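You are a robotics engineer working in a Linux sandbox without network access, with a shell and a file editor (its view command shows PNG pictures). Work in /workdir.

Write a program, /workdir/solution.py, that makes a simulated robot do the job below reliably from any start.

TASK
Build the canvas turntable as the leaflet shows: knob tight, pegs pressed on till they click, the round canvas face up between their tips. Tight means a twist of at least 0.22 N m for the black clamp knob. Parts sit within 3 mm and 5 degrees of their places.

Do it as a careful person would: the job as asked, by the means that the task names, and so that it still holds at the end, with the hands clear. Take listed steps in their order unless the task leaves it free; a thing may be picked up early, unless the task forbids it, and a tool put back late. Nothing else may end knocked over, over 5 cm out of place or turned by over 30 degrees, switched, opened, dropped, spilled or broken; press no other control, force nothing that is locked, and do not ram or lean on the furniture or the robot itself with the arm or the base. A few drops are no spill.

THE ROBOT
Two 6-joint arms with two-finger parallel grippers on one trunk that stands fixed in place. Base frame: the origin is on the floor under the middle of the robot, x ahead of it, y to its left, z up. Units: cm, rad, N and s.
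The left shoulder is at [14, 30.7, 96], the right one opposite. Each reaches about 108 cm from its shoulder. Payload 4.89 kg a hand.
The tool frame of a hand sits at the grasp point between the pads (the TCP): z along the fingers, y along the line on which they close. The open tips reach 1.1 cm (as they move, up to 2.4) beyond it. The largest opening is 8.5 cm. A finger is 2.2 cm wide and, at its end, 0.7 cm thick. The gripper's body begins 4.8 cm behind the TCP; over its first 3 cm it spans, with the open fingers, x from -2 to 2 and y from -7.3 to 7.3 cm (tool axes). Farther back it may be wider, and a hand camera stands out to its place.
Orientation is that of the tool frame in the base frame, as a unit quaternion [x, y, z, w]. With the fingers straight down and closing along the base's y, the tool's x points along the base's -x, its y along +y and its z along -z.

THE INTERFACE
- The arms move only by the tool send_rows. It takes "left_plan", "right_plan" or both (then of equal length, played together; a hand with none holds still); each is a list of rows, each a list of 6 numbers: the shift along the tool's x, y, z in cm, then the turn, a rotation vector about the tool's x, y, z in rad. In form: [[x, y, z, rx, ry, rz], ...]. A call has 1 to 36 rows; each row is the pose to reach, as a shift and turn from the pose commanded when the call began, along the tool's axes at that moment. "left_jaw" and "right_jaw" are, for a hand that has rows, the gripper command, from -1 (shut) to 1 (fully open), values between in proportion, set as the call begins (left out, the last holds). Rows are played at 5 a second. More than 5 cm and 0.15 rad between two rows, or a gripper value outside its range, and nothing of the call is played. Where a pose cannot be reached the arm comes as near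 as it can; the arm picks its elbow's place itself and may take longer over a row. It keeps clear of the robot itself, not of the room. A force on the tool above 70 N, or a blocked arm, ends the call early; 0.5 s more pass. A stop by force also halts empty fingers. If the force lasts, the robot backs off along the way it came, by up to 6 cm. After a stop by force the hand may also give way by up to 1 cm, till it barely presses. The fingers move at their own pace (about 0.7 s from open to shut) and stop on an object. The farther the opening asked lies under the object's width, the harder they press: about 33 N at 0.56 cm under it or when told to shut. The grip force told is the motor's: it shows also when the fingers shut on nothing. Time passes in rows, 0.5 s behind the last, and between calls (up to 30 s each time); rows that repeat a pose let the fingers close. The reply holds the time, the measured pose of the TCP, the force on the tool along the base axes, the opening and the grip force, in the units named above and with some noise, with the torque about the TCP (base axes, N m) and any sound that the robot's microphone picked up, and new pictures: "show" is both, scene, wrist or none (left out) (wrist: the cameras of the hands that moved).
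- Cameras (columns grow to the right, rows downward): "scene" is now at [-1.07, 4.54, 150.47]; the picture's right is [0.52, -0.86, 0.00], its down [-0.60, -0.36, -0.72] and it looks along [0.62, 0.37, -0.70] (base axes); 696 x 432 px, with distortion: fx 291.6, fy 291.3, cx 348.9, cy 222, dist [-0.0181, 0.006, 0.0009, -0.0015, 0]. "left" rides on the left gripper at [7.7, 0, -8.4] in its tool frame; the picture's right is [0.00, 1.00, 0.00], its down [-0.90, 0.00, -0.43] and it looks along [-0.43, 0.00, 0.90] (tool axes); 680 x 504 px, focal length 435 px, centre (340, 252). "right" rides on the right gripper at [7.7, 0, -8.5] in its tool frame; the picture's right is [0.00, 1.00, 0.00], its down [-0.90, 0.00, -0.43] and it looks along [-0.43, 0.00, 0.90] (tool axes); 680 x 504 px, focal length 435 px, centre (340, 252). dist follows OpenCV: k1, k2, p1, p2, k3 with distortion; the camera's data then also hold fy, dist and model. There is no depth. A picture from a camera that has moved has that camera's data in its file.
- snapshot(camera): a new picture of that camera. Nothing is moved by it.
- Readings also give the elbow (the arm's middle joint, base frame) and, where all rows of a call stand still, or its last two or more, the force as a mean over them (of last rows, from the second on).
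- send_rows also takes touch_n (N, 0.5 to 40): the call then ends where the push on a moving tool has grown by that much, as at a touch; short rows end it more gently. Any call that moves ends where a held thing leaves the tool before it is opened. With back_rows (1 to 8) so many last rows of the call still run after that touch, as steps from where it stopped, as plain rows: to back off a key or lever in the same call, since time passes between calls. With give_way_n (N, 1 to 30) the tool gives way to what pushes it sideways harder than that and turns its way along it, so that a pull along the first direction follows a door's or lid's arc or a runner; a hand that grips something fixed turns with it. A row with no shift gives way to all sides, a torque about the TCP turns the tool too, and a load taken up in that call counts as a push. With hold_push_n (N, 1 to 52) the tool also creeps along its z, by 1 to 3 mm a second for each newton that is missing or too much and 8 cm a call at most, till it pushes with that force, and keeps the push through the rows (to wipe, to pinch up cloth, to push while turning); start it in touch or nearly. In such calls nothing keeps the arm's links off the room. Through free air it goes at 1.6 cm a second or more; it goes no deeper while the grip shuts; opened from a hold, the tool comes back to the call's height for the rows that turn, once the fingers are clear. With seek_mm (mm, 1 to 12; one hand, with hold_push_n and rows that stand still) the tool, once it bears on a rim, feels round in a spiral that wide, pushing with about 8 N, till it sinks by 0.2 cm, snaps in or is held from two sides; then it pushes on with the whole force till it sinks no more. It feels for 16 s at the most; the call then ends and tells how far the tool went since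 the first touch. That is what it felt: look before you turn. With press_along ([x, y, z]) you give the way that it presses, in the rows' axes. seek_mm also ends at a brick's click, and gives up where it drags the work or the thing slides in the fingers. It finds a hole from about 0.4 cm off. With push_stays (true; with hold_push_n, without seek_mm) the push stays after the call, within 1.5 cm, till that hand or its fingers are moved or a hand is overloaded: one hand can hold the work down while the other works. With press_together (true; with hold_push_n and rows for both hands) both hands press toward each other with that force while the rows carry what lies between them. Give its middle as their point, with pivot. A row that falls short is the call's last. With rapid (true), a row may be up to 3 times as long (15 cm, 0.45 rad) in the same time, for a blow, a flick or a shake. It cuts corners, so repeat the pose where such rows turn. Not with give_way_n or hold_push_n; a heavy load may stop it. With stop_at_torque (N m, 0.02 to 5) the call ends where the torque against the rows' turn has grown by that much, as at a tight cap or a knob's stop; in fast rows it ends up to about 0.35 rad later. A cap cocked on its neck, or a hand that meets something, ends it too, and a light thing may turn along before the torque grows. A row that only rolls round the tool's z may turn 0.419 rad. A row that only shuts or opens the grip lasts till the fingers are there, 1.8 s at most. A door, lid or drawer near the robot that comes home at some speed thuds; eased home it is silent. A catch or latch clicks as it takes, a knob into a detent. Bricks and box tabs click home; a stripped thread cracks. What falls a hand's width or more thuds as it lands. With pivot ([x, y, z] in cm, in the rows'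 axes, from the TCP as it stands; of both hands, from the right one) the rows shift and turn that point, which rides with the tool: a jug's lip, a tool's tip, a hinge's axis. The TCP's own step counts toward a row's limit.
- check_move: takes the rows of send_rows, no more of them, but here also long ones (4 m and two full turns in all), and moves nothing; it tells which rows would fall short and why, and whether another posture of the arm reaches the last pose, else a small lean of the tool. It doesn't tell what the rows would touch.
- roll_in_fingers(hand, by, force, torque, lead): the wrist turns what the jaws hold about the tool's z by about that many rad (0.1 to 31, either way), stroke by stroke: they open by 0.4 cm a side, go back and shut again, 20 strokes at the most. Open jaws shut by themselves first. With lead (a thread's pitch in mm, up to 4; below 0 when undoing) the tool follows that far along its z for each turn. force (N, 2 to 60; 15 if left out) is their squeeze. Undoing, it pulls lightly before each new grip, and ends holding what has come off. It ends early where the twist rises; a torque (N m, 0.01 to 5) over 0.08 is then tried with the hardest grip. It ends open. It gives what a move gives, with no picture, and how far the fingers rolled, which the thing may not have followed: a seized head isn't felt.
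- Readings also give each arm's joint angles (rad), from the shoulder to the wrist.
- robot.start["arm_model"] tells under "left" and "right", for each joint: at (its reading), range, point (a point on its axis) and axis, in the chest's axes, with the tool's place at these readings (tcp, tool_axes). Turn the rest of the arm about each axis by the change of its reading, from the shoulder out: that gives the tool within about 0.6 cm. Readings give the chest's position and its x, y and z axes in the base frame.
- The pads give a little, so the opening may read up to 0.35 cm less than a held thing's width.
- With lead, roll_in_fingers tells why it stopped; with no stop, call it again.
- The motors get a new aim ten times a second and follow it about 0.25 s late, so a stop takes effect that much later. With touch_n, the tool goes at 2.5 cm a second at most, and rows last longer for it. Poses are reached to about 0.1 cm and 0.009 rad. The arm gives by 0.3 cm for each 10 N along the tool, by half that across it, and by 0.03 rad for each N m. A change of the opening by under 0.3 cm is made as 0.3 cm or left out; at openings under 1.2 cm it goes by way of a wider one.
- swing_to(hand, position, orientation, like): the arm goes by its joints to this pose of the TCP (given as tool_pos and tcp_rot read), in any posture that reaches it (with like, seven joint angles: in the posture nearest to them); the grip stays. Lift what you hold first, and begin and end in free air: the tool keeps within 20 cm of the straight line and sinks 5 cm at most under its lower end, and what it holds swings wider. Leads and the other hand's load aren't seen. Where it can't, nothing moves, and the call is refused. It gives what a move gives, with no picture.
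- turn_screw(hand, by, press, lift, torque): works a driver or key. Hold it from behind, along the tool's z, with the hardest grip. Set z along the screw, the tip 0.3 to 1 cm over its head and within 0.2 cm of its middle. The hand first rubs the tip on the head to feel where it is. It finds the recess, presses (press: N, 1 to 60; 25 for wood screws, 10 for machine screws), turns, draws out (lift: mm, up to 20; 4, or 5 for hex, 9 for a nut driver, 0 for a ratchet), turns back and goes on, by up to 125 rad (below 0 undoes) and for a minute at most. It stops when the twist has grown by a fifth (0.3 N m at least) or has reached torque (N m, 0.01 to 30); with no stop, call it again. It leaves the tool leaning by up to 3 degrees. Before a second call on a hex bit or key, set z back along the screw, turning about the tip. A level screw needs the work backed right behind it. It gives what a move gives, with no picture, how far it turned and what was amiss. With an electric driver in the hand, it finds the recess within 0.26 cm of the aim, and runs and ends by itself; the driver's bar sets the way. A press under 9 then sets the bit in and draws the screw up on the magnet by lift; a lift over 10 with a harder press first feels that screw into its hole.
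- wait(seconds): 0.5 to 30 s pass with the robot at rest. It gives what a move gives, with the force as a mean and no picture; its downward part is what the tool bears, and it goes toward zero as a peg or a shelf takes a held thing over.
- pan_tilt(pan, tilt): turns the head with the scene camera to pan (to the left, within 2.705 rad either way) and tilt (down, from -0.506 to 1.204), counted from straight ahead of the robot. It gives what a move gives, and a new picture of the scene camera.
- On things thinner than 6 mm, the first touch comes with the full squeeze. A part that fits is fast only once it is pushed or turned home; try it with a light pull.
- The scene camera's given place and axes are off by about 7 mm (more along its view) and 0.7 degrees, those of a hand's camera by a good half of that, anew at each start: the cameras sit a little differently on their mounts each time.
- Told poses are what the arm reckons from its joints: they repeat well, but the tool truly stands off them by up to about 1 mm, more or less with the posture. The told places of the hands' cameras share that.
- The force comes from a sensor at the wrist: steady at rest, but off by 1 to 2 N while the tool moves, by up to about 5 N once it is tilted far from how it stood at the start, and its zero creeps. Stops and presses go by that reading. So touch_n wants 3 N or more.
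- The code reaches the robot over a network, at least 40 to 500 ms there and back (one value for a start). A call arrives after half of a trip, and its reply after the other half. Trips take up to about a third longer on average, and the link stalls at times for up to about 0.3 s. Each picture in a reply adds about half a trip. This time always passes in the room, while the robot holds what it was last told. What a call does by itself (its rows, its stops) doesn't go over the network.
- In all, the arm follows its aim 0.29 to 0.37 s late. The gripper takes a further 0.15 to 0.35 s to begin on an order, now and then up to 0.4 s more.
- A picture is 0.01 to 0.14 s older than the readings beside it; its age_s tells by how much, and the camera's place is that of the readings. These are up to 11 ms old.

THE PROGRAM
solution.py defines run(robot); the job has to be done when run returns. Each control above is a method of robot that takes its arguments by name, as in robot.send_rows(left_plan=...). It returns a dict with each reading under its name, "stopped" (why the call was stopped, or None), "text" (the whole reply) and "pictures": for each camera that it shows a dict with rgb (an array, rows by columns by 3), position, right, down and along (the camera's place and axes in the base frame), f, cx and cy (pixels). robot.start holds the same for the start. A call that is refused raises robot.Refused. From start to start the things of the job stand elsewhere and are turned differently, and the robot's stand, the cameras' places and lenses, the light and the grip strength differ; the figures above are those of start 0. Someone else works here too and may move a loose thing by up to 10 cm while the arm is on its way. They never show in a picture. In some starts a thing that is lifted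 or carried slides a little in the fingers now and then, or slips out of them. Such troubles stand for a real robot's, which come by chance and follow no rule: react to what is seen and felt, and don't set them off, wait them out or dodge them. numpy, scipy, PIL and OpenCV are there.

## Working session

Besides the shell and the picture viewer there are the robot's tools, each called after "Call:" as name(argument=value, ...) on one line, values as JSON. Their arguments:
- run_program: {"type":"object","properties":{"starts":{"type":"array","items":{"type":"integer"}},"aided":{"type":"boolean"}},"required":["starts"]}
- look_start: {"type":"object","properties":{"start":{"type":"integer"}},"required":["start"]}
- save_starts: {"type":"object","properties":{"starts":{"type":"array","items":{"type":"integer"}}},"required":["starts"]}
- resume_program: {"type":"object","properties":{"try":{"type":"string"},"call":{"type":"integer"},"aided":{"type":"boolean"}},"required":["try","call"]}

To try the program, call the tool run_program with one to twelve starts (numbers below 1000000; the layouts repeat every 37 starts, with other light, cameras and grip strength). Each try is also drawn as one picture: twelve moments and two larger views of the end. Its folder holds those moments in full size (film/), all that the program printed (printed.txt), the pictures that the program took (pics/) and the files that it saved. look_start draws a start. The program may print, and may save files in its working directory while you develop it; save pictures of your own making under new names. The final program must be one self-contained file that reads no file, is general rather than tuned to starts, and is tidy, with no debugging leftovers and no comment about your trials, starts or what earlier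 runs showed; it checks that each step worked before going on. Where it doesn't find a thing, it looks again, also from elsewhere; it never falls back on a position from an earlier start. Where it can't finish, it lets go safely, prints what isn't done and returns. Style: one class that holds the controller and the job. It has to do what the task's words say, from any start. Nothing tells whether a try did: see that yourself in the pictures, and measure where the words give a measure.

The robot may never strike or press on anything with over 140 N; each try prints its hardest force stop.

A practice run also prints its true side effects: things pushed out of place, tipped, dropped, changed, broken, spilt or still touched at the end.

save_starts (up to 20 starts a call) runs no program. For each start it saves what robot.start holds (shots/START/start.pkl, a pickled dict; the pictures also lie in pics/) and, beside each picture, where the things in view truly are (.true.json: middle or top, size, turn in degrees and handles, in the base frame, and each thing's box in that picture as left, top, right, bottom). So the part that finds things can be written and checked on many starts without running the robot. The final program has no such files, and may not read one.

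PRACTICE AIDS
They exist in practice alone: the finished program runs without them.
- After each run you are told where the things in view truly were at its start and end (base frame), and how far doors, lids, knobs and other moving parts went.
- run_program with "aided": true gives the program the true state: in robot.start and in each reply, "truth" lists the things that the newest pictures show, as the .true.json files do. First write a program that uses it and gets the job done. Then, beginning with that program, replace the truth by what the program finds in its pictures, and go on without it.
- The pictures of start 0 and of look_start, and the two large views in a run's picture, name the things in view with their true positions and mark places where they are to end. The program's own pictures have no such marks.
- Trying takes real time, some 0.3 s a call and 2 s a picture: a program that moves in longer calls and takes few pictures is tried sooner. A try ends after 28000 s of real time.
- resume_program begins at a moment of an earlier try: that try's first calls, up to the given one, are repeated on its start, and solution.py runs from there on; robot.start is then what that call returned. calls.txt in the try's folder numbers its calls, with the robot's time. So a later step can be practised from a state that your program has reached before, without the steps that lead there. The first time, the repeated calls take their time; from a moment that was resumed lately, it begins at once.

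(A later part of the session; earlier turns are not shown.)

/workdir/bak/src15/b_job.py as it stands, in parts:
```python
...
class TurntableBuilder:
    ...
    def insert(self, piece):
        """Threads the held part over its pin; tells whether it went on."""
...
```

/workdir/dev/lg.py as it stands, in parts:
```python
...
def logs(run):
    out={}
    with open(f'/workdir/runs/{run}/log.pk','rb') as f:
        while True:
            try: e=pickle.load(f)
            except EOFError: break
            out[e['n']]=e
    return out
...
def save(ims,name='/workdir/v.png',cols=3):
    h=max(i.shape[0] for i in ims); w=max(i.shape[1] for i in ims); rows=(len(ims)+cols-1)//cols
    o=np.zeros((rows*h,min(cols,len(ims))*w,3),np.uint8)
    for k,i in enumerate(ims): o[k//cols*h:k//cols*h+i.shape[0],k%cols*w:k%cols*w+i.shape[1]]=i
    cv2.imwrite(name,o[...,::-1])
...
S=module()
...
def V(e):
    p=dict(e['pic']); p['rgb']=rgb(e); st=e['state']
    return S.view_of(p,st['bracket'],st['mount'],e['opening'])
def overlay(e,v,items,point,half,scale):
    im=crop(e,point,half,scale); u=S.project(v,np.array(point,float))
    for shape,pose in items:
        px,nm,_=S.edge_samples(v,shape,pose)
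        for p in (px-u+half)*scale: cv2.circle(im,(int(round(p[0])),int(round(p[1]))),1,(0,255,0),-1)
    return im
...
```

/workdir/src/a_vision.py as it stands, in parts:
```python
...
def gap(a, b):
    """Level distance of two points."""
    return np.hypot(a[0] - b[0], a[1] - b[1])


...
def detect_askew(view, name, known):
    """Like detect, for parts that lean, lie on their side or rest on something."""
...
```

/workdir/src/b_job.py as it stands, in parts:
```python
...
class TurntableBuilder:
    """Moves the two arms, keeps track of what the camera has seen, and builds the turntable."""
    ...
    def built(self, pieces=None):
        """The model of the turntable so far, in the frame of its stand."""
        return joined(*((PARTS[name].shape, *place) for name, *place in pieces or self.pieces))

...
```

```bash
cd /workdir; awk '/===== peg@251/{f=1} /===== peg@313/{f=0} f' runs/016_start51/trace.txt | cut -c1-250
```

```text
===== peg@251
    best_grasp (peg P[75.66 20.87 74.9 ] yaw0.0 tilt0.0) -> (P[75.66 20.87 78.26] yaw158.7 tilt0.0 2.00) sup [] 
#252 t570.1 travel<find<grasp n13 {'left_jaw': -0.11} l[77.62, 19.99, 87.47] F[0.1, 0.2, 0.4] Mz-0.01 w3.67 j7 -0.258
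#253 LOOK find<grasp<add
    find (peg) -> P[75.62 20.89 74.9 ] yaw0.0 tilt0.0 sup [0.58 0.66 0.23 0.84] ([75.4, 20.8, 77.2], -49.0, 0)
    best_grasp (peg P[75.62 20.89 74.9 ] yaw0.0 tilt0.0) -> (P[75.62 20.89 78.26] yaw158.7 tilt0.0 2.00) sup [] 
#254 t573.5 travel<grasp<add n8  l[75.72, 20.84, 83.3] F[0.6, 0.2, 0.1] Mz-0.02 w3.67 j7 -0.267
#255 LOOK grasp<add<attempt
#256 t577.6 move<grasp<add n13 {'touch_n': 5} l[75.69, 20.85, 78.28] F[-0.2, 0.0, 0.0] Mz-0.02 w3.67 j7 -0.267
#257 t579.2 set_opening<grasp<add n1 {'left_jaw': -1.0} l[75.69, 20.87, 78.21] F[0.2, 0.5, 0.3] Mz-0.01 w2.41 j7 -0.267
    grasp (peg) -> True sup [0.66 0.23 0.84 0.82] 
#258 t581.3 move<add<attempt n6  l[75.65, 20.84, 82.23] F[-0.1, -0.1, -0.1] Mz-0.03 w2.41 j7 -0.267
#259 LOOK add<attempt
    measure_grip (~) -> True sup [0.6  0.81] grip [-0.06  0.02  3.31] tilt [-0.  -0.1] at [75.68 20.93 78.91] true ([75.4, 20.9, 81.3], -49.0, 0)
#260 t585.5 travel<look_at_turntable<thread n13  l[62.18, 42.39, 94.91] F[0.2, 0.8, -0.3] Mz-0.03 w2.41 j7 -0.082
#261 LOOK look_at_turntable<thread<add
    measure_grip (~) -> True sup [0.68 0.76] grip [-0.09  0.02  3.31] tilt [-0.  -0.1] at [62.25 42.39 91.58] true ([62.0, 42.3, 94.0], -19.0, 0)
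    follow (~) -> True sup [0.73] P[61.9  45.53 74.  ] yaw9.6 tilt0.0 true [([61.7, 45.5, 77.2], -40.0, 0)] [([61.8, 45.5, 81.4], -35.0, 0)]
    target (~ (peg 8.00 8.30 3.93)) -> P[57.24 38.68 82.  ] yaw9.6 tilt0.0 sup [0.73] 
#262 t591.6 move<thread<add n7 {'touch_n': 8} l[57.19, 38.64, 86.78] F[0.8, 0.3, -0.3] Mz-0.02 w2.41 j7 -0.037
#263 LOOK thread<add<attempt
    measure_grip (~) -> True sup [0.54 0.74] grip [-0.09  0.02  3.31] tilt [-0.  -0.1] at [57.26 38.66 83.47] true ([57.0, 38.6, 85.9], -19.0, 0)
#264 t596.0 thread<add<attempt n16 {'touch_n': 4} l[57.19, 38.63, 85.82] F[0.4, 1.0, 1.4] Mz-0.02 w2.41 j7 -0.037 stopped in row 15 (left hand): the force on the tool changed by as much as was asked; the commanded pose now l
#265 t598.0 push<work_down<add n5 {'hold_push_n': 10} l[57.15, 38.61, 85.75] F[-1.3, -0.6, 9.6] Mz-0.01 w2.41 j7 -0.037
    work_down (peg) -> True sup [] 82.44
#266 t600.1 push<click_peg<add n6 {'hold_push_n': 28} l[57.21, 38.54, 85.43] F[-1.0, 2.0, 24.3] Mz-0.03 w2.41 j7 -0.01
#267 t602.3 push<click_peg<add n6 {'hold_push_n': 40} l[57.3, 38.56, 84.18] F[0.9, 3.4, 27.5] Mz-0.07 w2.41 j7 -0.012
#268 t604.4 push<click_peg<add n6 {'hold_push_n': 50} l[57.26, 38.6, 84.18] F[-5.3, 4.1, 49.5] Mz-0.15 w2.41 j7 -0.012
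#269 t605.9 ease_off<add<attempt n3  l[57.26, 38.62, 84.19] F[3.3, 3.0, 11.6] Mz-0.14 w2.41 j7 -0.016
#270 t607.5 ease_off<add<attempt n3  l[57.21, 38.64, 84.27] F[3.4, 5.5, 4.9] Mz-0.07 w2.41 j7 -0.014
#271 t609.0 ease_off<add<attempt n3  l[57.17, 38.63, 84.3] F[3.5, 5.7, 1.5] Mz-0.07 w2.41 j7 -0.014
#272 t611.4 set_opening<release<add n1 {'left_jaw': -0.13} l[57.14, 38.6, 84.44] F[-0.8, -0.9, 2.5] Mz-0.03 w3.67 j7 -0.014
#273 t613.7 travel<seated<add n7  l[62.08, 42.56, 94.57] F[0.0, 0.3, -0.3] Mz-0.02 w3.67 j7 -0.093
#274 LOOK seated<add<attempt
    follow (~) -> False sup [0.46] P[61.9  45.53 74.  ] yaw9.6 tilt0.0 true [([61.7, 45.5, 77.2], -40.0, 0)] [([61.8, 45.5, 81.4], -43.0, 0)]
    follow (~) -> True sup [0.68 0.08 0.08 0.14] P[61.89 45.55 74.  ] yaw-178.4 tilt0.0 true [([61.7, 45.5, 77.2], -40.0, 0)] [([61.8, 45.5, 81.4], -43.0, 0)]
#275 t622.6 travel<seated<add n7  l[61.5, 44.07, 98.79] F[-0.1, 0.3, -0.2] Mz-0.03 w3.67 j7 0.489
#276 LOOK seated<add<attempt
    follow (~) -> False sup [0.53] P[61.9  45.53 74.  ] yaw9.6 tilt0.0 true [([61.7, 45.5, 77.2], -40.0, 0)] [([61.8, 45.5, 81.4], -43.0, 0)]
    follow (~) -> True sup [0.72 0.23 0.66 0.14] P[61.87 45.53 74.  ] yaw1.5 tilt0.0 true [([61.7, 45.5, 77.2], -40.0, 0)] [([61.8, 45.5, 81.4], -43.0, 0)]
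    seated ((peg 8.00 8.30 3.93)) -> False sup [0.23 0.66 0.14 0.24] [([67.4, 51.5, 84.4], -33.0, 1), ([55.8, 51.1, 84.4], -30.0, 1), ([55.9, 30.2, 75.2], 172.0, 91), ([78.9, 16.7, 77.2], -49.0, 0)]
===== peg FAILED@276
#277 t631.1 travel<overlook<find n6 {'left_jaw': 1.0} l[57.75, 39.34, 110.29] F[0.2, 0.2, -0.4] Mz-0.01 w8.53 j7 0.346
#278 LOOK overlook<find<grasp
#279 t636.0 travel<find<grasp n10 {'left_jaw': -0.11} l[58.21, 30.59, 85.94] F[0.6, 0.1, 0.0] Mz-0.02 w3.82 j7 0.0
#280 LOOK find<grasp<add
    find (peg) -> P[56.48 32.51 74.86] yaw-97.9 tilt84.0 sup [0.49 0.49 0.36 0.35] ([55.9, 30.2, 75.2], 172.0, 91)
    best_grasp (peg P[56.48 32.51 74.86] yaw-97.9 tilt84.0) -> (P[56.   29.49 76.45] yaw81.1 tilt49.6 2.00) sup [] 
#281 t645.0 travel<grasp<add n30  l[55.39, 25.78, 79.72] F[-1.8, -0.3, -0.5] Mz-0.26 w3.82 j7 -1.199
#282 LOOK grasp<add<attempt
#283 t648.9 move<grasp<add n12 {'touch_n': 5} l[55.84, 29.31, 76.37] F[-1.4, -0.4, 0.6] Mz-0.24 w3.82 j7 -1.288
#284 t650.5 set_opening<grasp<add n1 {'left_jaw': -1.0} l[55.81, 29.23, 76.49] F[-3.2, -1.4, 2.7] Mz-0.21 w2.3 j7 -1.285
    grasp (peg) -> True sup [0.49 0.36 0.35 0.67] 
#285 t652.6 move<add<attempt n6  l[55.35, 26.31, 78.89] F[-1.5, 0.7, -0.7] Mz-0.24 w2.3 j7 -1.211
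#286 LOOK add<attempt
    measure_grip (~) -> True sup [0.37 0.39 0.31 0.29] grip [1.   0.04 3.4 ] tilt [-37.4   1.2] at [56.05 29.59 77.55] true ([55.5, 27.3, 77.6], 170.0, 90)
#287 t661.6 travel<set_down<add n36  l[61.95, 28.68, 86.9] F[-0.3, -0.4, 0.0] Mz0.02 w2.3 j7 -0.012
#288 t663.5 travel<set_down<add n5  l[67.1, 29.03, 81.09] F[-0.3, -0.3, 0.0] Mz0.0 w2.3 j7 -0.005
#289 t666.8 move<set_down<add n14 {'touch_n': 4} l[67.08, 28.98, 78.38] F[-0.2, -0.5, 0.7] Mz0.02 w2.3 j7 -0.005 stopped in row 12 (left hand): the force on the tool changed by as much as was asked; the commanded pose now l
#290 t668.4 set_opening<release<set_down n1 {'left_jaw': -0.13} l[67.08, 28.98, 78.38] F[-0.2, -0.3, 0.3] Mz0.02 w3.67 j7 -0.005
#291 t670.5 move<set_down<add n6  l[63.78, 28.82, 82.16] F[-0.6, 0.0, -0.5] Mz-0.05 w3.67 j7 -0.003
    set_down () -> None sup [] 
===== peg FAILED@291
    best_grasp (peg P[68.56 29.08 74.89] yaw-0.0 tilt0.0) -> (P[68.56 29.08 78.26] yaw-179.6 tilt0.0 2.00) sup [] 
#292 t674.5 travel<find<grasp n15 {'left_jaw': -0.11} l[70.75, 29.1, 87.48] F[0.1, 1.0, 0.1] Mz-0.02 w3.67 j7 -0.002
#293 LOOK find<grasp<add
    find (peg) -> P[68.53 29.09 74.9 ] yaw0.0 tilt0.0 sup [0.54 0.73 0.23 0.82] ([68.4, 29.0, 77.2], -44.0, 0)
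    best_grasp (peg P[68.53 29.09 74.9 ] yaw0.0 tilt0.0) -> (P[68.53 29.09 78.26] yaw-179.6 tilt0.0 2.00) sup [] 
#294 t677.8 travel<grasp<add n8  l[68.63, 29.09, 83.26] F[0.0, 0.4, 0.5] Mz-0.02 w3.67 j7 -0.003
#295 LOOK grasp<add<attempt
#296 t681.7 move<grasp<add n12 {'touch_n': 5} l[68.56, 29.18, 78.26] F[0.1, 0.0, 0.2] Mz-0.02 w3.67 j7 -0.003
#297 t683.4 set_opening<grasp<add n1 {'left_jaw': -1.0} l[68.56, 29.18, 78.29] F[-0.1, 0.4, 0.8] Mz-0.01 w2.3 j7 -0.003
    grasp (peg) -> True sup [0.73 0.23 0.82 0.88] 
#298 t685.5 move<add<attempt n6  l[68.56, 29.12, 82.3] F[0.0, 0.6, -0.8] Mz-0.04 w2.3 j7 -0.003
#299 LOOK add<attempt
    measure_grip (~) -> True sup [0.66 0.75] grip [-0.07  0.01  3.39] tilt [-0.1 -0. ] at [68.6  29.15 78.87] true ([68.3, 29.1, 81.3], -44.0, 0)
#300 t689.0 travel<look_at_turntable<thread n10  l[62.17, 42.59, 94.83] F[0.1, -0.5, -0.6] Mz-0.02 w2.3 j7 -0.086
#301 LOOK look_at_turntable<thread<add
    measure_grip (~) -> True sup [0.66 0.73] grip [-0.08  0.02  3.39] tilt [-0.1 -0. ] at [62.22 42.57 91.41] true ([62.0, 42.5, 93.8], -35.0, 0)
    follow (~) -> False sup [0.45] P[61.9  45.53 74.  ] yaw9.6 tilt0.0 true [([61.7, 45.5, 77.2], -40.0, 0)] [([61.8, 45.5, 81.4], -43.0, 0)]
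    follow (~) -> True sup [0.74 0.1  0.07 0.1 ] P[61.88 45.55 74.  ] yaw1.5 tilt0.0 true [([61.7, 45.5, 77.2], -40.0, 0)] [([61.8, 45.5, 81.4], -43.0, 0)]
#302 t697.1 travel<look_at_turntable<thread n3  l[61.75, 43.01, 94.81] F[0.1, -0.4, -0.6] Mz-0.03 w2.3 j7 -0.096
#303 LOOK look_at_turntable<thread<add
    measure_grip (~) -> True sup [0.66 0.72] grip [-0.08  0.02  3.39] tilt [-0.1 -0. ] at [61.8  43.01 91.38] true ([61.6, 42.9, 93.8], -35.0, 0)
    follow (~) -> True sup [0.75] P[61.9  45.53 74.  ] yaw1.5 tilt0.0 true [([61.7, 45.5, 77.2], -40.0, 0)] [([61.8, 45.5, 81.4], -43.0, 0)]
    target (~ (peg 8.00 8.30 3.93)) -> P[56.27 39.38 82.  ] yaw1.5 tilt0.0 sup [0.75] 
#304 t703.3 move<thread<add n7 {'touch_n': 8} l[56.22, 39.31, 87.02] F[0.1, 0.6, 0.2] Mz-0.03 w2.3 j7 -0.187
#305 LOOK thread<add<attempt
    measure_grip (~) -> True sup [0.57 0.7 ] grip [-0.08  0.01  3.39] tilt [-0.1 -0. ] at [56.26 39.37 83.61] true ([56.0, 39.3, 86.0], -43.0, 0)
#306 t707.5 thread<add<attempt n16 {'touch_n': 4} l[56.22, 39.28, 85.95] F[0.0, -0.5, 0.7] Mz-0.03 w2.3 j7 -0.185 stopped in row 14 (left hand): the force on the tool changed by as much as was asked; the commanded pose now l
#307 t709.5 push<work_down<add n5 {'hold_push_n': 10} l[56.18, 39.23, 85.43] F[-4.4, -4.3, 7.3] Mz0.01 w2.3 j7 -0.188
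    work_down (peg) -> True sup [] 82.04
#308 t711.6 push<click_peg<add n6 {'hold_push_n': 28} l[56.13, 39.08, 84.79] F[-5.2, -7.5, 27.2] Mz0.04 w2.3 j7 -0.173 heard: snap
#309 t713.2 ease_off<add<attempt n3  l[56.09, 39.19, 84.91] F[-1.2, -3.5, 7.9] Mz-0.03 w2.3 j7 -0.178
#310 t714.8 ease_off<add<attempt n3  l[56.1, 39.19, 84.95] F[-0.6, -1.0, 2.6] Mz-0.03 w2.3 j7 -0.175
#311 t716.3 set_opening<release<add n1 {'left_jaw': -0.13} l[56.15, 39.27, 84.83] F[-0.1, 0.4, -0.2] Mz-0.03 w3.67 j7 -0.175
#312 t718.6 travel<seated<add n7  l[61.74, 42.6, 94.84] F[-0.5, -0.2, -0.5] Mz-0.03 w3.67 j7 -0.223
#313 LOOK seated<add<attempt
    follow (~) -> True sup [0.73] P[61.85 45.58 74.  ] yaw1.6 tilt0.0 true [([61.7, 45.5, 77.2], -40.0, 0)] [([61.7, 45.5, 81.4], -43.0, 0)]
    seated ((peg 8.00 8.30 3.93)) -> True sup [0.73 0.84] [([67.4, 51.5, 84.4], -33.0, 0), ([55.7, 51.1, 84.4], -30.0, 0), ([56.2, 39.4, 84.4], -43.0, 1), ([78.9, 16.7, 77.2], -49.0, 0)]
```

```bash
cd /workdir; awk '/===== peg@335/{f=1} f' runs/016_start51/trace.txt | cut -c1-220 | head -75; cat > /tmp/a.py <<'EOF'
import sys; sys.path.insert(0,'/workdir/dev')
from lg import *
ims=[]
for run,ns in (('016_start49',(334,336,346)),('016_start51',(359,361)),('016_start45',(326,))):
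  L=logs(run)
  for n in ns:
    e=L[n]; v=V(e); st=e['state']; b=S.TurntableBuilder.__new__(S.TurntableBuilder); b.__dict__.update(st)
    ims.append(overlay(e,v,[(b.built(b.pieces[3:]),b.stand)],np.r_[b.stand[:2,3],85],250,1))
save(ims,cols=3)
EOF
python3 /tmp/a.py
```

```text
===== peg@335
#336 t765.8 travel<find<pick_canvas n9 {'left_jaw': 1.0} l[90.71, 36.31, 99.48] F[-0.4, -0.1, -0.6] Mz-0.03 w8.5 j7 -0.007
#337 LOOK find<pick_canvas<add_canvas
    find (canvas) -> P[89.4  36.24 78.9 ] yaw0.0 tilt0.0 sup [0.11 0.36 0.13 0.82] ([89.3, 36.2, 79.7], -49.0, 0)
#338 t769.6 travel<pick_canvas<add_canvas n10 {'left_jaw': -0.15} l[62.07, 33.01, 103.97] F[0.0, 0.0, 0.0] Mz-0.03 w3.64 j7 0.0
#339 t775.1 swing<pick_canvas<add_canvas n0 {'hand': 'left'} l[79.52, 29.87, 99.03] F[-1.1, -0.4, -0.5] Mz-0.1 w3.64 j7 -1.248
#340 t777.5 move<pick_canvas<add_canvas n7  l[79.51, 29.76, 82.85] F[-1.8, -0.8, -0.4] Mz-0.1 w3.64 j7 -1.246
#341 t780.0 move<pick_canvas<add_canvas n7 {'touch_n': 6} l[79.52, 29.82, 79.98] F[-1.8, -1.1, -0.5] Mz-0.06 w3.64 j7 -1.251
#342 LOOK pick_canvas<add_canvas<attempt
#343 t783.9 move<pick_canvas<add_canvas n12 {'touch_n': 6} l[83.31, 32.8, 79.94] F[-1.7, -1.0, -1.1] Mz-0.07 w3.64 j7 -1.279
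#344 t785.7 set_opening<pick_canvas<add_canvas n1 {'left_jaw': -1.0} l[83.33, 32.77, 80.13] F[-3.0, -1.1, 2.1] Mz-0.01 w2.41 j7 -1.292
#345 t788.6 move<pick_canvas<add_canvas n10  l[83.35, 32.66, 83.08] F[-1.9, -0.9, -2.1] Mz-0.1 w1.55 j7 -1.55
    pick_canvas () -> True sup [0.36 0.13 0.82 0.8 ] 
#346 t791.8 move<lay_canvas<add_canvas n11  l[83.43, 32.59, 96.03] F[-2.1, -0.8, -1.7] Mz-0.13 w1.55 j7 -1.55
#347 t795.7 move<lay_canvas<add_canvas n15  l[55.06, 44.61, 94.48] F[-1.0, -1.0, -1.8] Mz0.09 w1.55 j7 -1.569
#348 LOOK lay_canvas<add_canvas<attempt
    measure_grip (~) -> True sup [0.56 0.58] grip [0.31 0.83 6.89] tilt [0.4 0.2] at [61.94 45.79 93.59] true ([61.9, 45.6, 94.4], -71.0, 1)
#349 t798.2 move<lay_canvas<add_canvas n4  l[54.84, 44.32, 90.05] F[-1.0, -1.1, -1.2] Mz0.1 w1.55 j7 -1.569
#350 LOOK lay_canvas<add_canvas<attempt
    measure_grip (~) -> True sup [0.56 0.58] grip [0.32 0.84 6.88] tilt [0.4 0.3] at [61.73 45.49 89.15] true ([61.6, 45.3, 89.9], -71.0, 1)
#351 t800.4 move<lay_canvas<add_canvas n3  l[54.9, 44.23, 88.47] F[-1.2, -1.0, -1.4] Mz0.08 w1.55 j7 -1.562
#352 LOOK lay_canvas<add_canvas<attempt
    measure_grip (~) -> True sup [0.54 0.55] grip [0.32 0.82 6.88] tilt [0.6 0.3] at [61.73 45.54 87.58] true ([61.7, 45.4, 88.3], -70.0, 1)
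#353 t802.7 move<lay_canvas<add_canvas n3  l[54.9, 44.2, 88.03] F[-1.1, -1.0, -1.1] Mz0.07 w1.55 j7 -1.562
#354 t806.3 lay_canvas<add_canvas<attempt n17 {'touch_n': 3} l[54.95, 44.03, 86.74] F[-1.6, -0.7, -0.5] Mz0.05 w1.55 j7 -1.564 stopped in row 14 (left hand): the force on the tool changed by as much as was asked; the com
#355 t807.9 set_opening<release<lay_canvas n1 {'left_jaw': -0.32} l[54.94, 44.04, 86.75] F[-1.4, -0.9, -0.8] Mz0.06 w2.88 j7 -1.56
#356 t811.5 fingers_down_again<lay_canvas<add_canvas n13  l[50.49, 42.83, 99.04] F[-0.8, -0.8, -1.3] Mz0.03 w2.88 j7 -1.623
#357 t816.0 swing<fingers_down_again<lay_canvas n0 {'hand': 'left'} l[61.68, 45.52, 102.98] F[0.1, 0.0, -1.4] Mz-0.03 w2.88 j7 0.0
#358 t818.0 travel<seated<add_canvas n5  l[64.39, 45.62, 99.32] F[-0.4, 0.7, -0.1] Mz-0.02 w2.88 j7 -0.26
#359 LOOK seated<add_canvas<attempt
    follow (~) -> False sup [0.38] P[61.7  45.51 74.  ] yaw2.2 tilt0.0 true [([61.7, 45.5, 77.2], -40.0, 0)] [([61.7, 45.5, 81.4], -43.0, 0)]
    follow (~) -> False sup [0.46 0.23 0.23 0.15] P[61.7  45.51 74.  ] yaw2.2 tilt0.0 true [([61.7, 45.5, 77.2], -40.0, 0)] [([61.7, 45.5, 81.4], -43.0, 0)]
#360 t827.2 travel<seated<add_canvas n7  l[63.98, 47.03, 103.32] F[0.1, 0.1, -0.1] Mz-0.04 w2.88 j7 0.323
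#361 LOOK seated<add_canvas<attempt
    follow (~) -> False sup [0.53] P[61.7  45.51 74.  ] yaw2.2 tilt0.0 true [([61.7, 45.5, 77.2], -40.0, 0)] [([61.7, 45.5, 81.4], -43.0, 0)]
    follow (~) -> False sup [0.53 0.3  0.14 0.11] P[61.7  45.51 74.  ] yaw2.2 tilt0.0 true [([61.7, 45.5, 77.2], -40.0, 0)] [([61.7, 45.5, 81.4], -43.0, 0)]
    seated ((canvas 11.70 0.00 0.00)) -> False sup [0.53 0.3  0.14 0.11] [([61.7, 45.2, 86.6], -69.0, 0)]
===== canvas FAILED@361
#362 t836.4 travel<overlook<find n4 {'left_jaw': 1.0} l[62.37, 46.14, 110.27] F[0.4, 0.4, -0.7] Mz-0.02 w8.53 j7 0.29
#363 LOOK overlook<find<pick_canvas
#364 t840.4 travel<find<pick_canvas n6 {'left_jaw': 1.0} l[63.0, 45.59, 106.24] F[0.3, 0.2, -0.3] Mz-0.01 w8.53 j7 -0.002
#365 LOOK find<pick_canvas<add_canvas
    find (canvas) -> P[61.8  45.24 85.81] yaw0.3 tilt0.4 sup [0.73 0.73 0.73 0.74] ([61.7, 45.2, 86.6], -69.0, 0)
#366 t844.3 travel<look_at_turntable<pick_canvas n5  l[64.43, 45.65, 94.77] F[-0.2, 0.4, 0.1] Mz-0.02 w8.53 j7 -0.258
#367 LOOK look_at_turntable<pick_canvas<add_canvas
    follow (~) -> False sup [0.54] P[61.7  45.51 74.  ] yaw2.2 tilt0.0 true [([61.7, 45.5, 77.2], -40.0, 0)] [([61.7, 45.5, 81.4], -43.0, 0)]
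    follow (~) -> False sup [0.54 0.11 0.07 0.07] P[61.7  45.51 74.  ] yaw2.2 tilt0.0 true [([61.7, 45.5, 77.2], -40.0, 0)] [([61.7, 45.5, 81.4], -43.0, 0)]
#368 t853.8 travel<look_at_turntable<pick_canvas n3  l[64.47, 45.58, 94.8] F[0.2, 0.5, -0.6] Mz-0.03 w8.53 j7 -0.255
#369 LOOK look_at_turntable<pick_canvas<add_canvas
    follow (~) -> False sup [0.55] P[61.7  45.51 74.  ] yaw2.2 tilt0.0 true [([61.7, 45.5, 77.2], -40.0, 0)] [([61.7, 45.5, 81.4], -43.0, 0)]
    follow (~) -> False sup [0.5  0.12 0.08 0.05] P[61.7  45.51 74.  ] yaw2.2 tilt0.0 true [([61.7, 45.5, 77.2], -40.0, 0)] [([61.7, 45.5, 81.4], -43.0, 0)]
#370 t863.3 travel<look_at_turntable<pick_canvas n7  l[60.36, 45.89, 112.85] F[0.1, 0.7, -0.9] Mz-0.02 w8.53 j7 -0.585
#371 LOOK look_at_turntable<pick_canvas<add_canvas
    follow (~) -> True sup [0.75] P[61.83 45.49 74.  ] yaw1.8 tilt0.0 true [([61.7, 45.5, 77.2], -40.0, 0)] [([61.7, 45.5, 81.4], -43.0, 0)]
#372 t866.2 travel<look_at_turntable<pick_canvas n7  l[64.55, 45.49, 94.78] F[0.4, 0.5, -0.5] Mz-0.04 w8.53 j7 -0.253
#373 LOOK look_at_turntable<pick_canvas<add_canvas
    follow (~) -> True sup [0.56] P[61.82 45.52 74.  ] yaw1.5 tilt0.0 true [([61.7, 45.5, 77.2], -40.0, 0)] [([61.7, 45.5, 81.4], -43.0, 0)]
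#374 t868.9 travel<pick_canvas<add_canvas n5 {'left_jaw': -0.15} l[62.07, 44.12, 104.08] F[0.3, 0.4, -0.4] Mz-0.03 w3.56 j7 0.0
#375 t873.4 swing<pick_canvas<add_canvas n0 {'hand': 'left'} l[50.2, 42.8, 98.96] F[-0.7, -0.9, -0.5] Mz0.06 w3.56 j7 -1.623
#376 t875.4 move<pick_canvas<add_canvas n5  l[50.28, 42.92, 89.71] F[-1.0, -0.6, -0.6] Mz0.03 w3.56 j7 -1.59
#377 t877.9 move<pick_canvas<add_canvas n8 {'touch_n': 6} l[50.24, 42.9, 86.68] F[-0.8, -1.0, -0.6] Mz0.07 w3.56 j7 -1.595
#378 LOOK pick_canvas<add_canvas<attempt
#379 t881.9 move<pick_canvas<add_canvas n12 {'touch_n': 6} l[54.78, 44.12, 86.78] F[-1.2, -0.9, -0.7] Mz0.05 w3.56 j7 -1.587
#380 t883.7 set_opening<pick_canvas<add_canvas n1 {'left_jaw': -1.0} l[54.86, 44.16, 86.96] F[-0.1, -0.7, 1.6] Mz0.04 w1.8 j7 -1.585
#381 t886.6 move<pick_canvas<add_canvas n10  l[54.82, 44.04, 89.91] F[-1.1, -1.2, -2.0] Mz0.1 w1.55 j7 -1.573
    pick_canvas () -> True sup [0.05 0.75 0.56 0.66] 
#382 t888.9 move<lay_canvas<add_canvas n7  l[54.78, 44.02, 96.03] F[-0.9, -1.4, -2.5] Mz0.12 w1.55 j7 -1.573
#383 t890.5 move<lay_canvas<add_canvas n3  l[55.18, 44.4, 94.48] F[-1.7, -1.3, -1.4] Mz0.1 w1.55 j7 -1.571
#384 LOOK lay_canvas<add_canvas<attempt
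    measure_grip (~) -> True sup [0.53 0.59] grip [0.21 0.85 7.01] tilt [0.3 0.4] at [62.13 45.72 93.57] true ([62.0, 45.5, 94.4], -69.0, 1)
#385 t893.0 move<lay_canvas<add_canvas n4  l[54.76, 44.09, 90.1] F[-1.2, -0.6, -0.9] Mz0.01 w1.55 j7 -1.566
#386 LOOK lay_canvas<add_canvas<attempt
    measure_grip (~) -> True sup [0.56 0.58] grip [0.31 0.85 6.94] tilt [0.4 0.3] at [61.67 45.39 89.22] true ([61.6, 45.3, 90.0], -69.0, 0)
#387 t895.2 move<lay_canvas<add_canvas n3  l[54.76, 44.05, 88.42] F[-0.8, -1.1, -1.3] Mz0.1 w1.55 j7 -1.567
#388 LOOK lay_canvas<add_canvas<attempt
```

View /workdir/v.png

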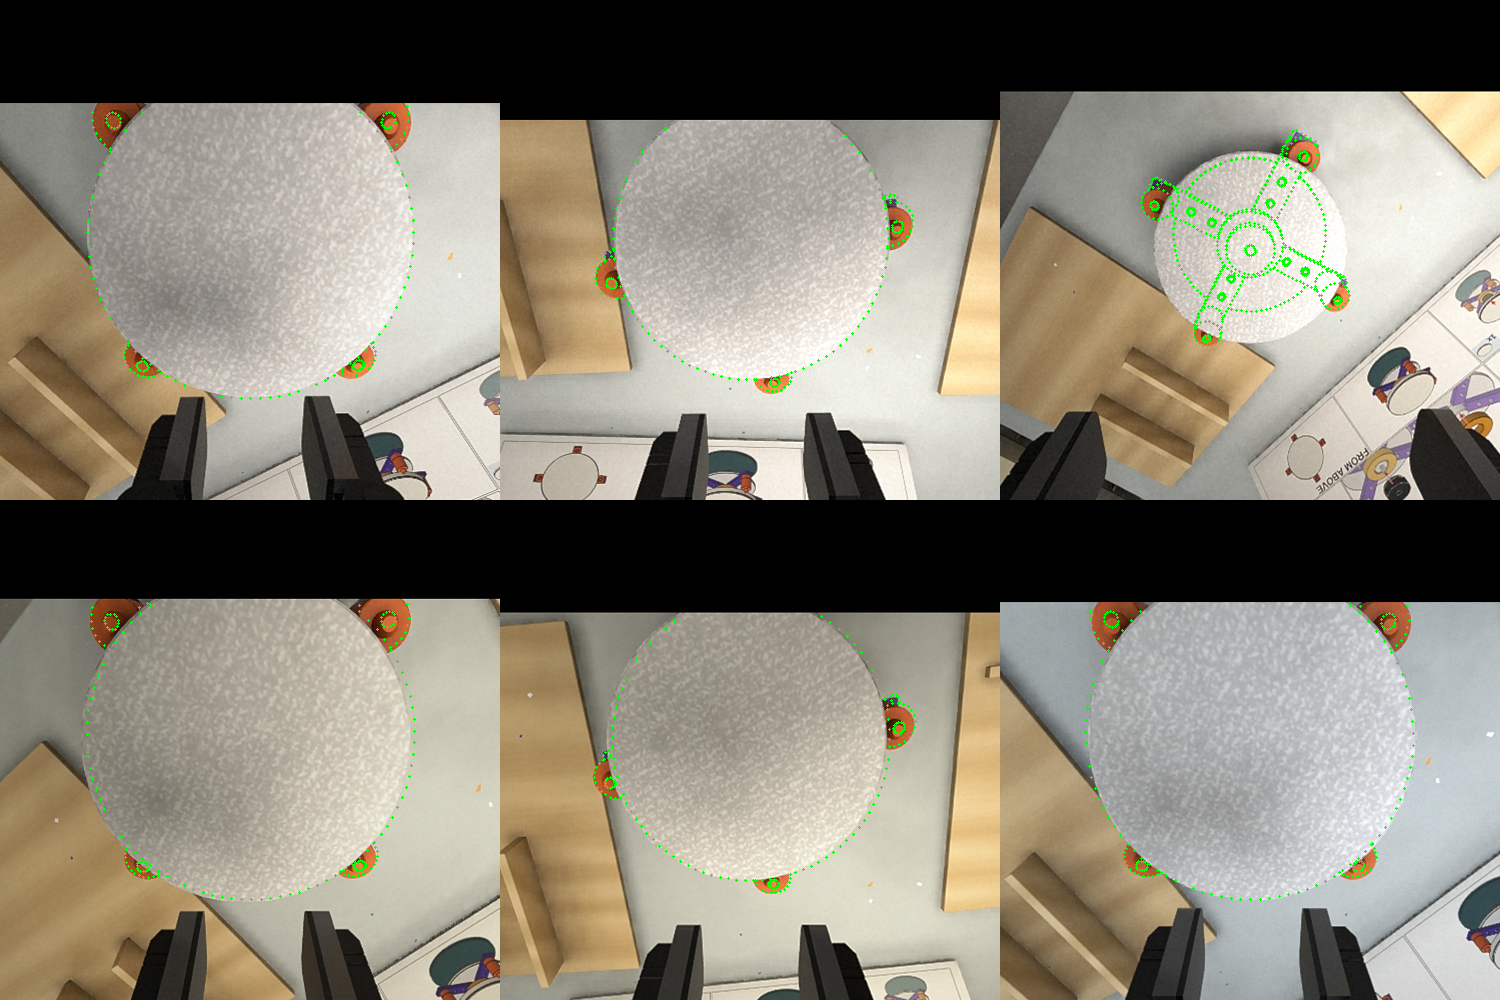

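```bash
cd /workdir; cat > /tmp/a.py <<'EOF'
import sys; sys.path.insert(0,'/workdir/dev')
from lg import *
ims=[]
for run,n in (('016_start49',346),('016_start49',350),('016_start41',61),('016_start41',37),('016_start51',363),('016_start51',371)):
    e=logs(run)[n]; v=V(e); st=e['state']
    ims.append(overlay(e,v,[(S.RACK,st['rack'])],st['rack'][:3,3]+(0,0,4),125,2))
save(ims,cols=3)
EOF
python3 /tmp/a.py; grep -h "stopped in row" runs/016_start49/calls.txt | head -3; tail -5 runs/016_start49/calls.txt | cut -c1-400
```

```text
350 779.8 s snapshot
351 782.3 s send_rows
352 782.5 s snapshot
353 789.0 s send_rows
354 790.7 s send_rows
```

View /workdir/v.png

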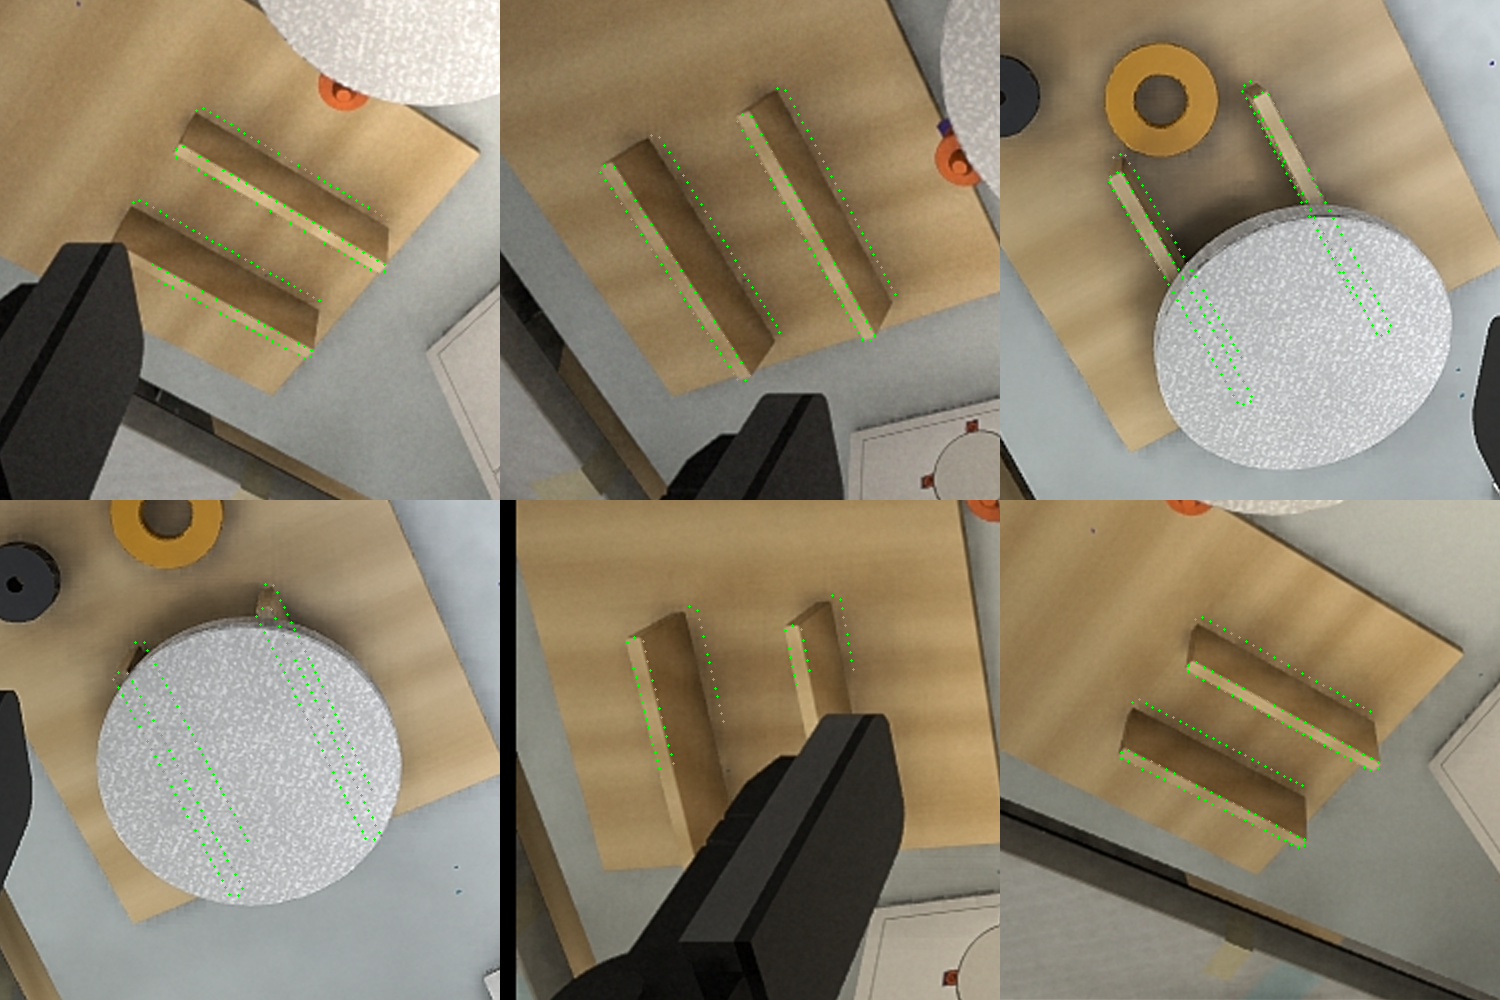

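```bash
cd /workdir; cat > /tmp/a.py <<'EOF'
import sys; sys.path.insert(0,'/workdir/dev')
from lg import *
L=logs('016_start41')
for n in (2+1,37,55,61):
    if n not in L: continue
    e=L[n]
    print(n,[(x['name'],x['centre'],x['yaw'],x['tilt'],x.get('size')) for x in e['truth'] if 'canvas' in x['name'] and 'peg' not in x['name'] or 'ring' in x['name']])
v=V(L[61]); print(L[61]['state']['rack'])
for s,p in S.detect_askew(v,'canvas',[]): print(s,p[:3,3],p[:3,2])
EOF
python3 /tmp/a.py
```

```text
3 [('ball bearing', [71.6, 32.9, 75.4], -41.0, 0, [3.2, 3.2, 1.0]), ('yellow clamp ring', [77.5, 27.8, 75.5], -41.0, 0, [5.8, 5.8, 1.2]), ('round blank canvas', [86.9, 36.8, 79.7], -41.0, 0, [15.2, 15.2, 1.6])]
37 [('ball bearing', [71.6, 32.9, 75.4], -41.0, 0, [3.2, 3.2, 1.0]), ('yellow clamp ring', [77.5, 27.8, 75.5], -41.0, 0, [5.8, 5.8, 1.2]), ('round blank canvas', [86.9, 36.8, 79.7], -41.0, 0, [15.2, 15.2, 1.6]), ('canvas board', [82.0, 31.1, 76.4], -41.0, 0, [24.0, 32.0, 4.9])]
55 [('ball bearing', [71.6, 32.9, 75.4], -41.0, 0, [3.2, 3.2, 1.0]), ('yellow clamp ring', [77.5, 27.8, 75.5], -41.0, 0, [5.8, 5.8, 1.2]), ('round blank canvas', [86.9, 36.8, 79.7], -41.0, 0, [15.2, 15.2, 1.6]), ('canvas board', [82.0, 31.1, 76.4], -41.0, 0, [24.0, 32.0, 4.9])]
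61 [('ball bearing', [71.6, 32.9, 75.4], -41.0, 0, [3.2, 3.2, 1.0]), ('yellow clamp ring', [81.5, 30.0, 75.5], -42.0, 0, [5.8, 5.8, 1.2]), ('round blank canvas', [90.5, 41.0, 78.8], -40.0, 13, [15.2, 15.2, 1.6]), ('canvas board', [82.0, 31.2, 76.4], -41.0, 0, [24.0, 32.0, 4.9])]
[[ 0.65 -0.76  0.   87.16]
 [ 0.76  0.65  0.   36.94]
 [ 0.    0.    1.   74.  ]
 [ 0.    0.    0.    1.  ]]
0.8899907190112571 [90.64 40.98 77.99] [0.14 0.17 0.98]
0.8887499323321884 [90.64 40.98 78.01] [0.14 0.17 0.98]
0.7321705436755672 [90.69 40.98 78.11] [0.12 0.17 0.98]
0.6708035633714504 [91.17 41.17 76.75] [0.1  0.17 0.98]
0.6078184061235654 [91.07 42.01 75.65] [0.12 0.11 0.99]
0.5982638413745561 [90.25 40.61 78.38] [0.1  0.12 0.99]
0.5885137203518437 [91.2  42.23 75.21] [0.1  0.11 0.99]
0.5670844013441089 [91.32 41.21 75.87] [0.02 0.06 1.  ]
0.5358037894226 [92.17 41.66 74.23] [ 0.01 -0.02  1.  ]
```

```bash
cd /workdir; cat > dev/events.py <<'EOF'
"""moves of loose things between looks that were not picks, and slips"""
import sys,glob,re,os; sys.path.insert(0,'/workdir/dev')
from lg import *
for run in sorted(sum([glob.glob('/workdir/runs/'+p+'*') for p in sys.argv[1:]],[])):
    run=os.path.basename(run)
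    if not os.path.exists(f'/workdir/runs/{run}/log.pk'): continue
    L=logs(run); home={}; out=[]
    for n in sorted(L):
        e=L[n]
        for x in e['truth'] or []:
            nm=x['name'].split()[-1]
            if nm in('board','leaflet'): continue
            c=np.array(x['centre']); 
            if n<22:
                if not any(np.linalg.norm(c-h)<0.6 for h in home.setdefault(nm,[])): home[nm].append(c)
                continue
            h=e['state'].get('held'); hn=getattr(h,'name',h)
            if hn==nm or S.gap(c,home['foot'][0])<9.5 and c[2]>76.9 and nm!='foot': continue
            if not any(np.linalg.norm(c-h)<0.8 for h in home.setdefault(nm,[])):
                d=min([np.linalg.norm(c-h) for h in home[nm]] or [0]); home[nm].append(c); out.append(f"#{n} {nm} {c} tilt{x['tilt']} d{d:.1f} [{e['where'][:18]}]")
    sl=[l.split()[0]+' '+l.split()[2][:30] for l in open(f'/workdir/runs/{run}/trace.txt') if 'left the tool' in l]
    print(run, 'last',max(L), 'SLIPS',sl); [print('     ',o) for o in out[:8]]
EOF
python3 dev/events.py 012 013 014 016
```

```text
Traceback (most recent call last):
  File "/workdir/dev/events.py", line 20, in <module>
    d=min([np.linalg.norm(c-h) for h in home[nm]] or [0]); home[nm].append(c); out.append(f"#{n} {nm} {c} tilt{x['tilt']} d{d:.1f} [{e['where'][:18]}]")
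                                                                                                               ~^^^^^^^^
KeyError: 'tilt'
```

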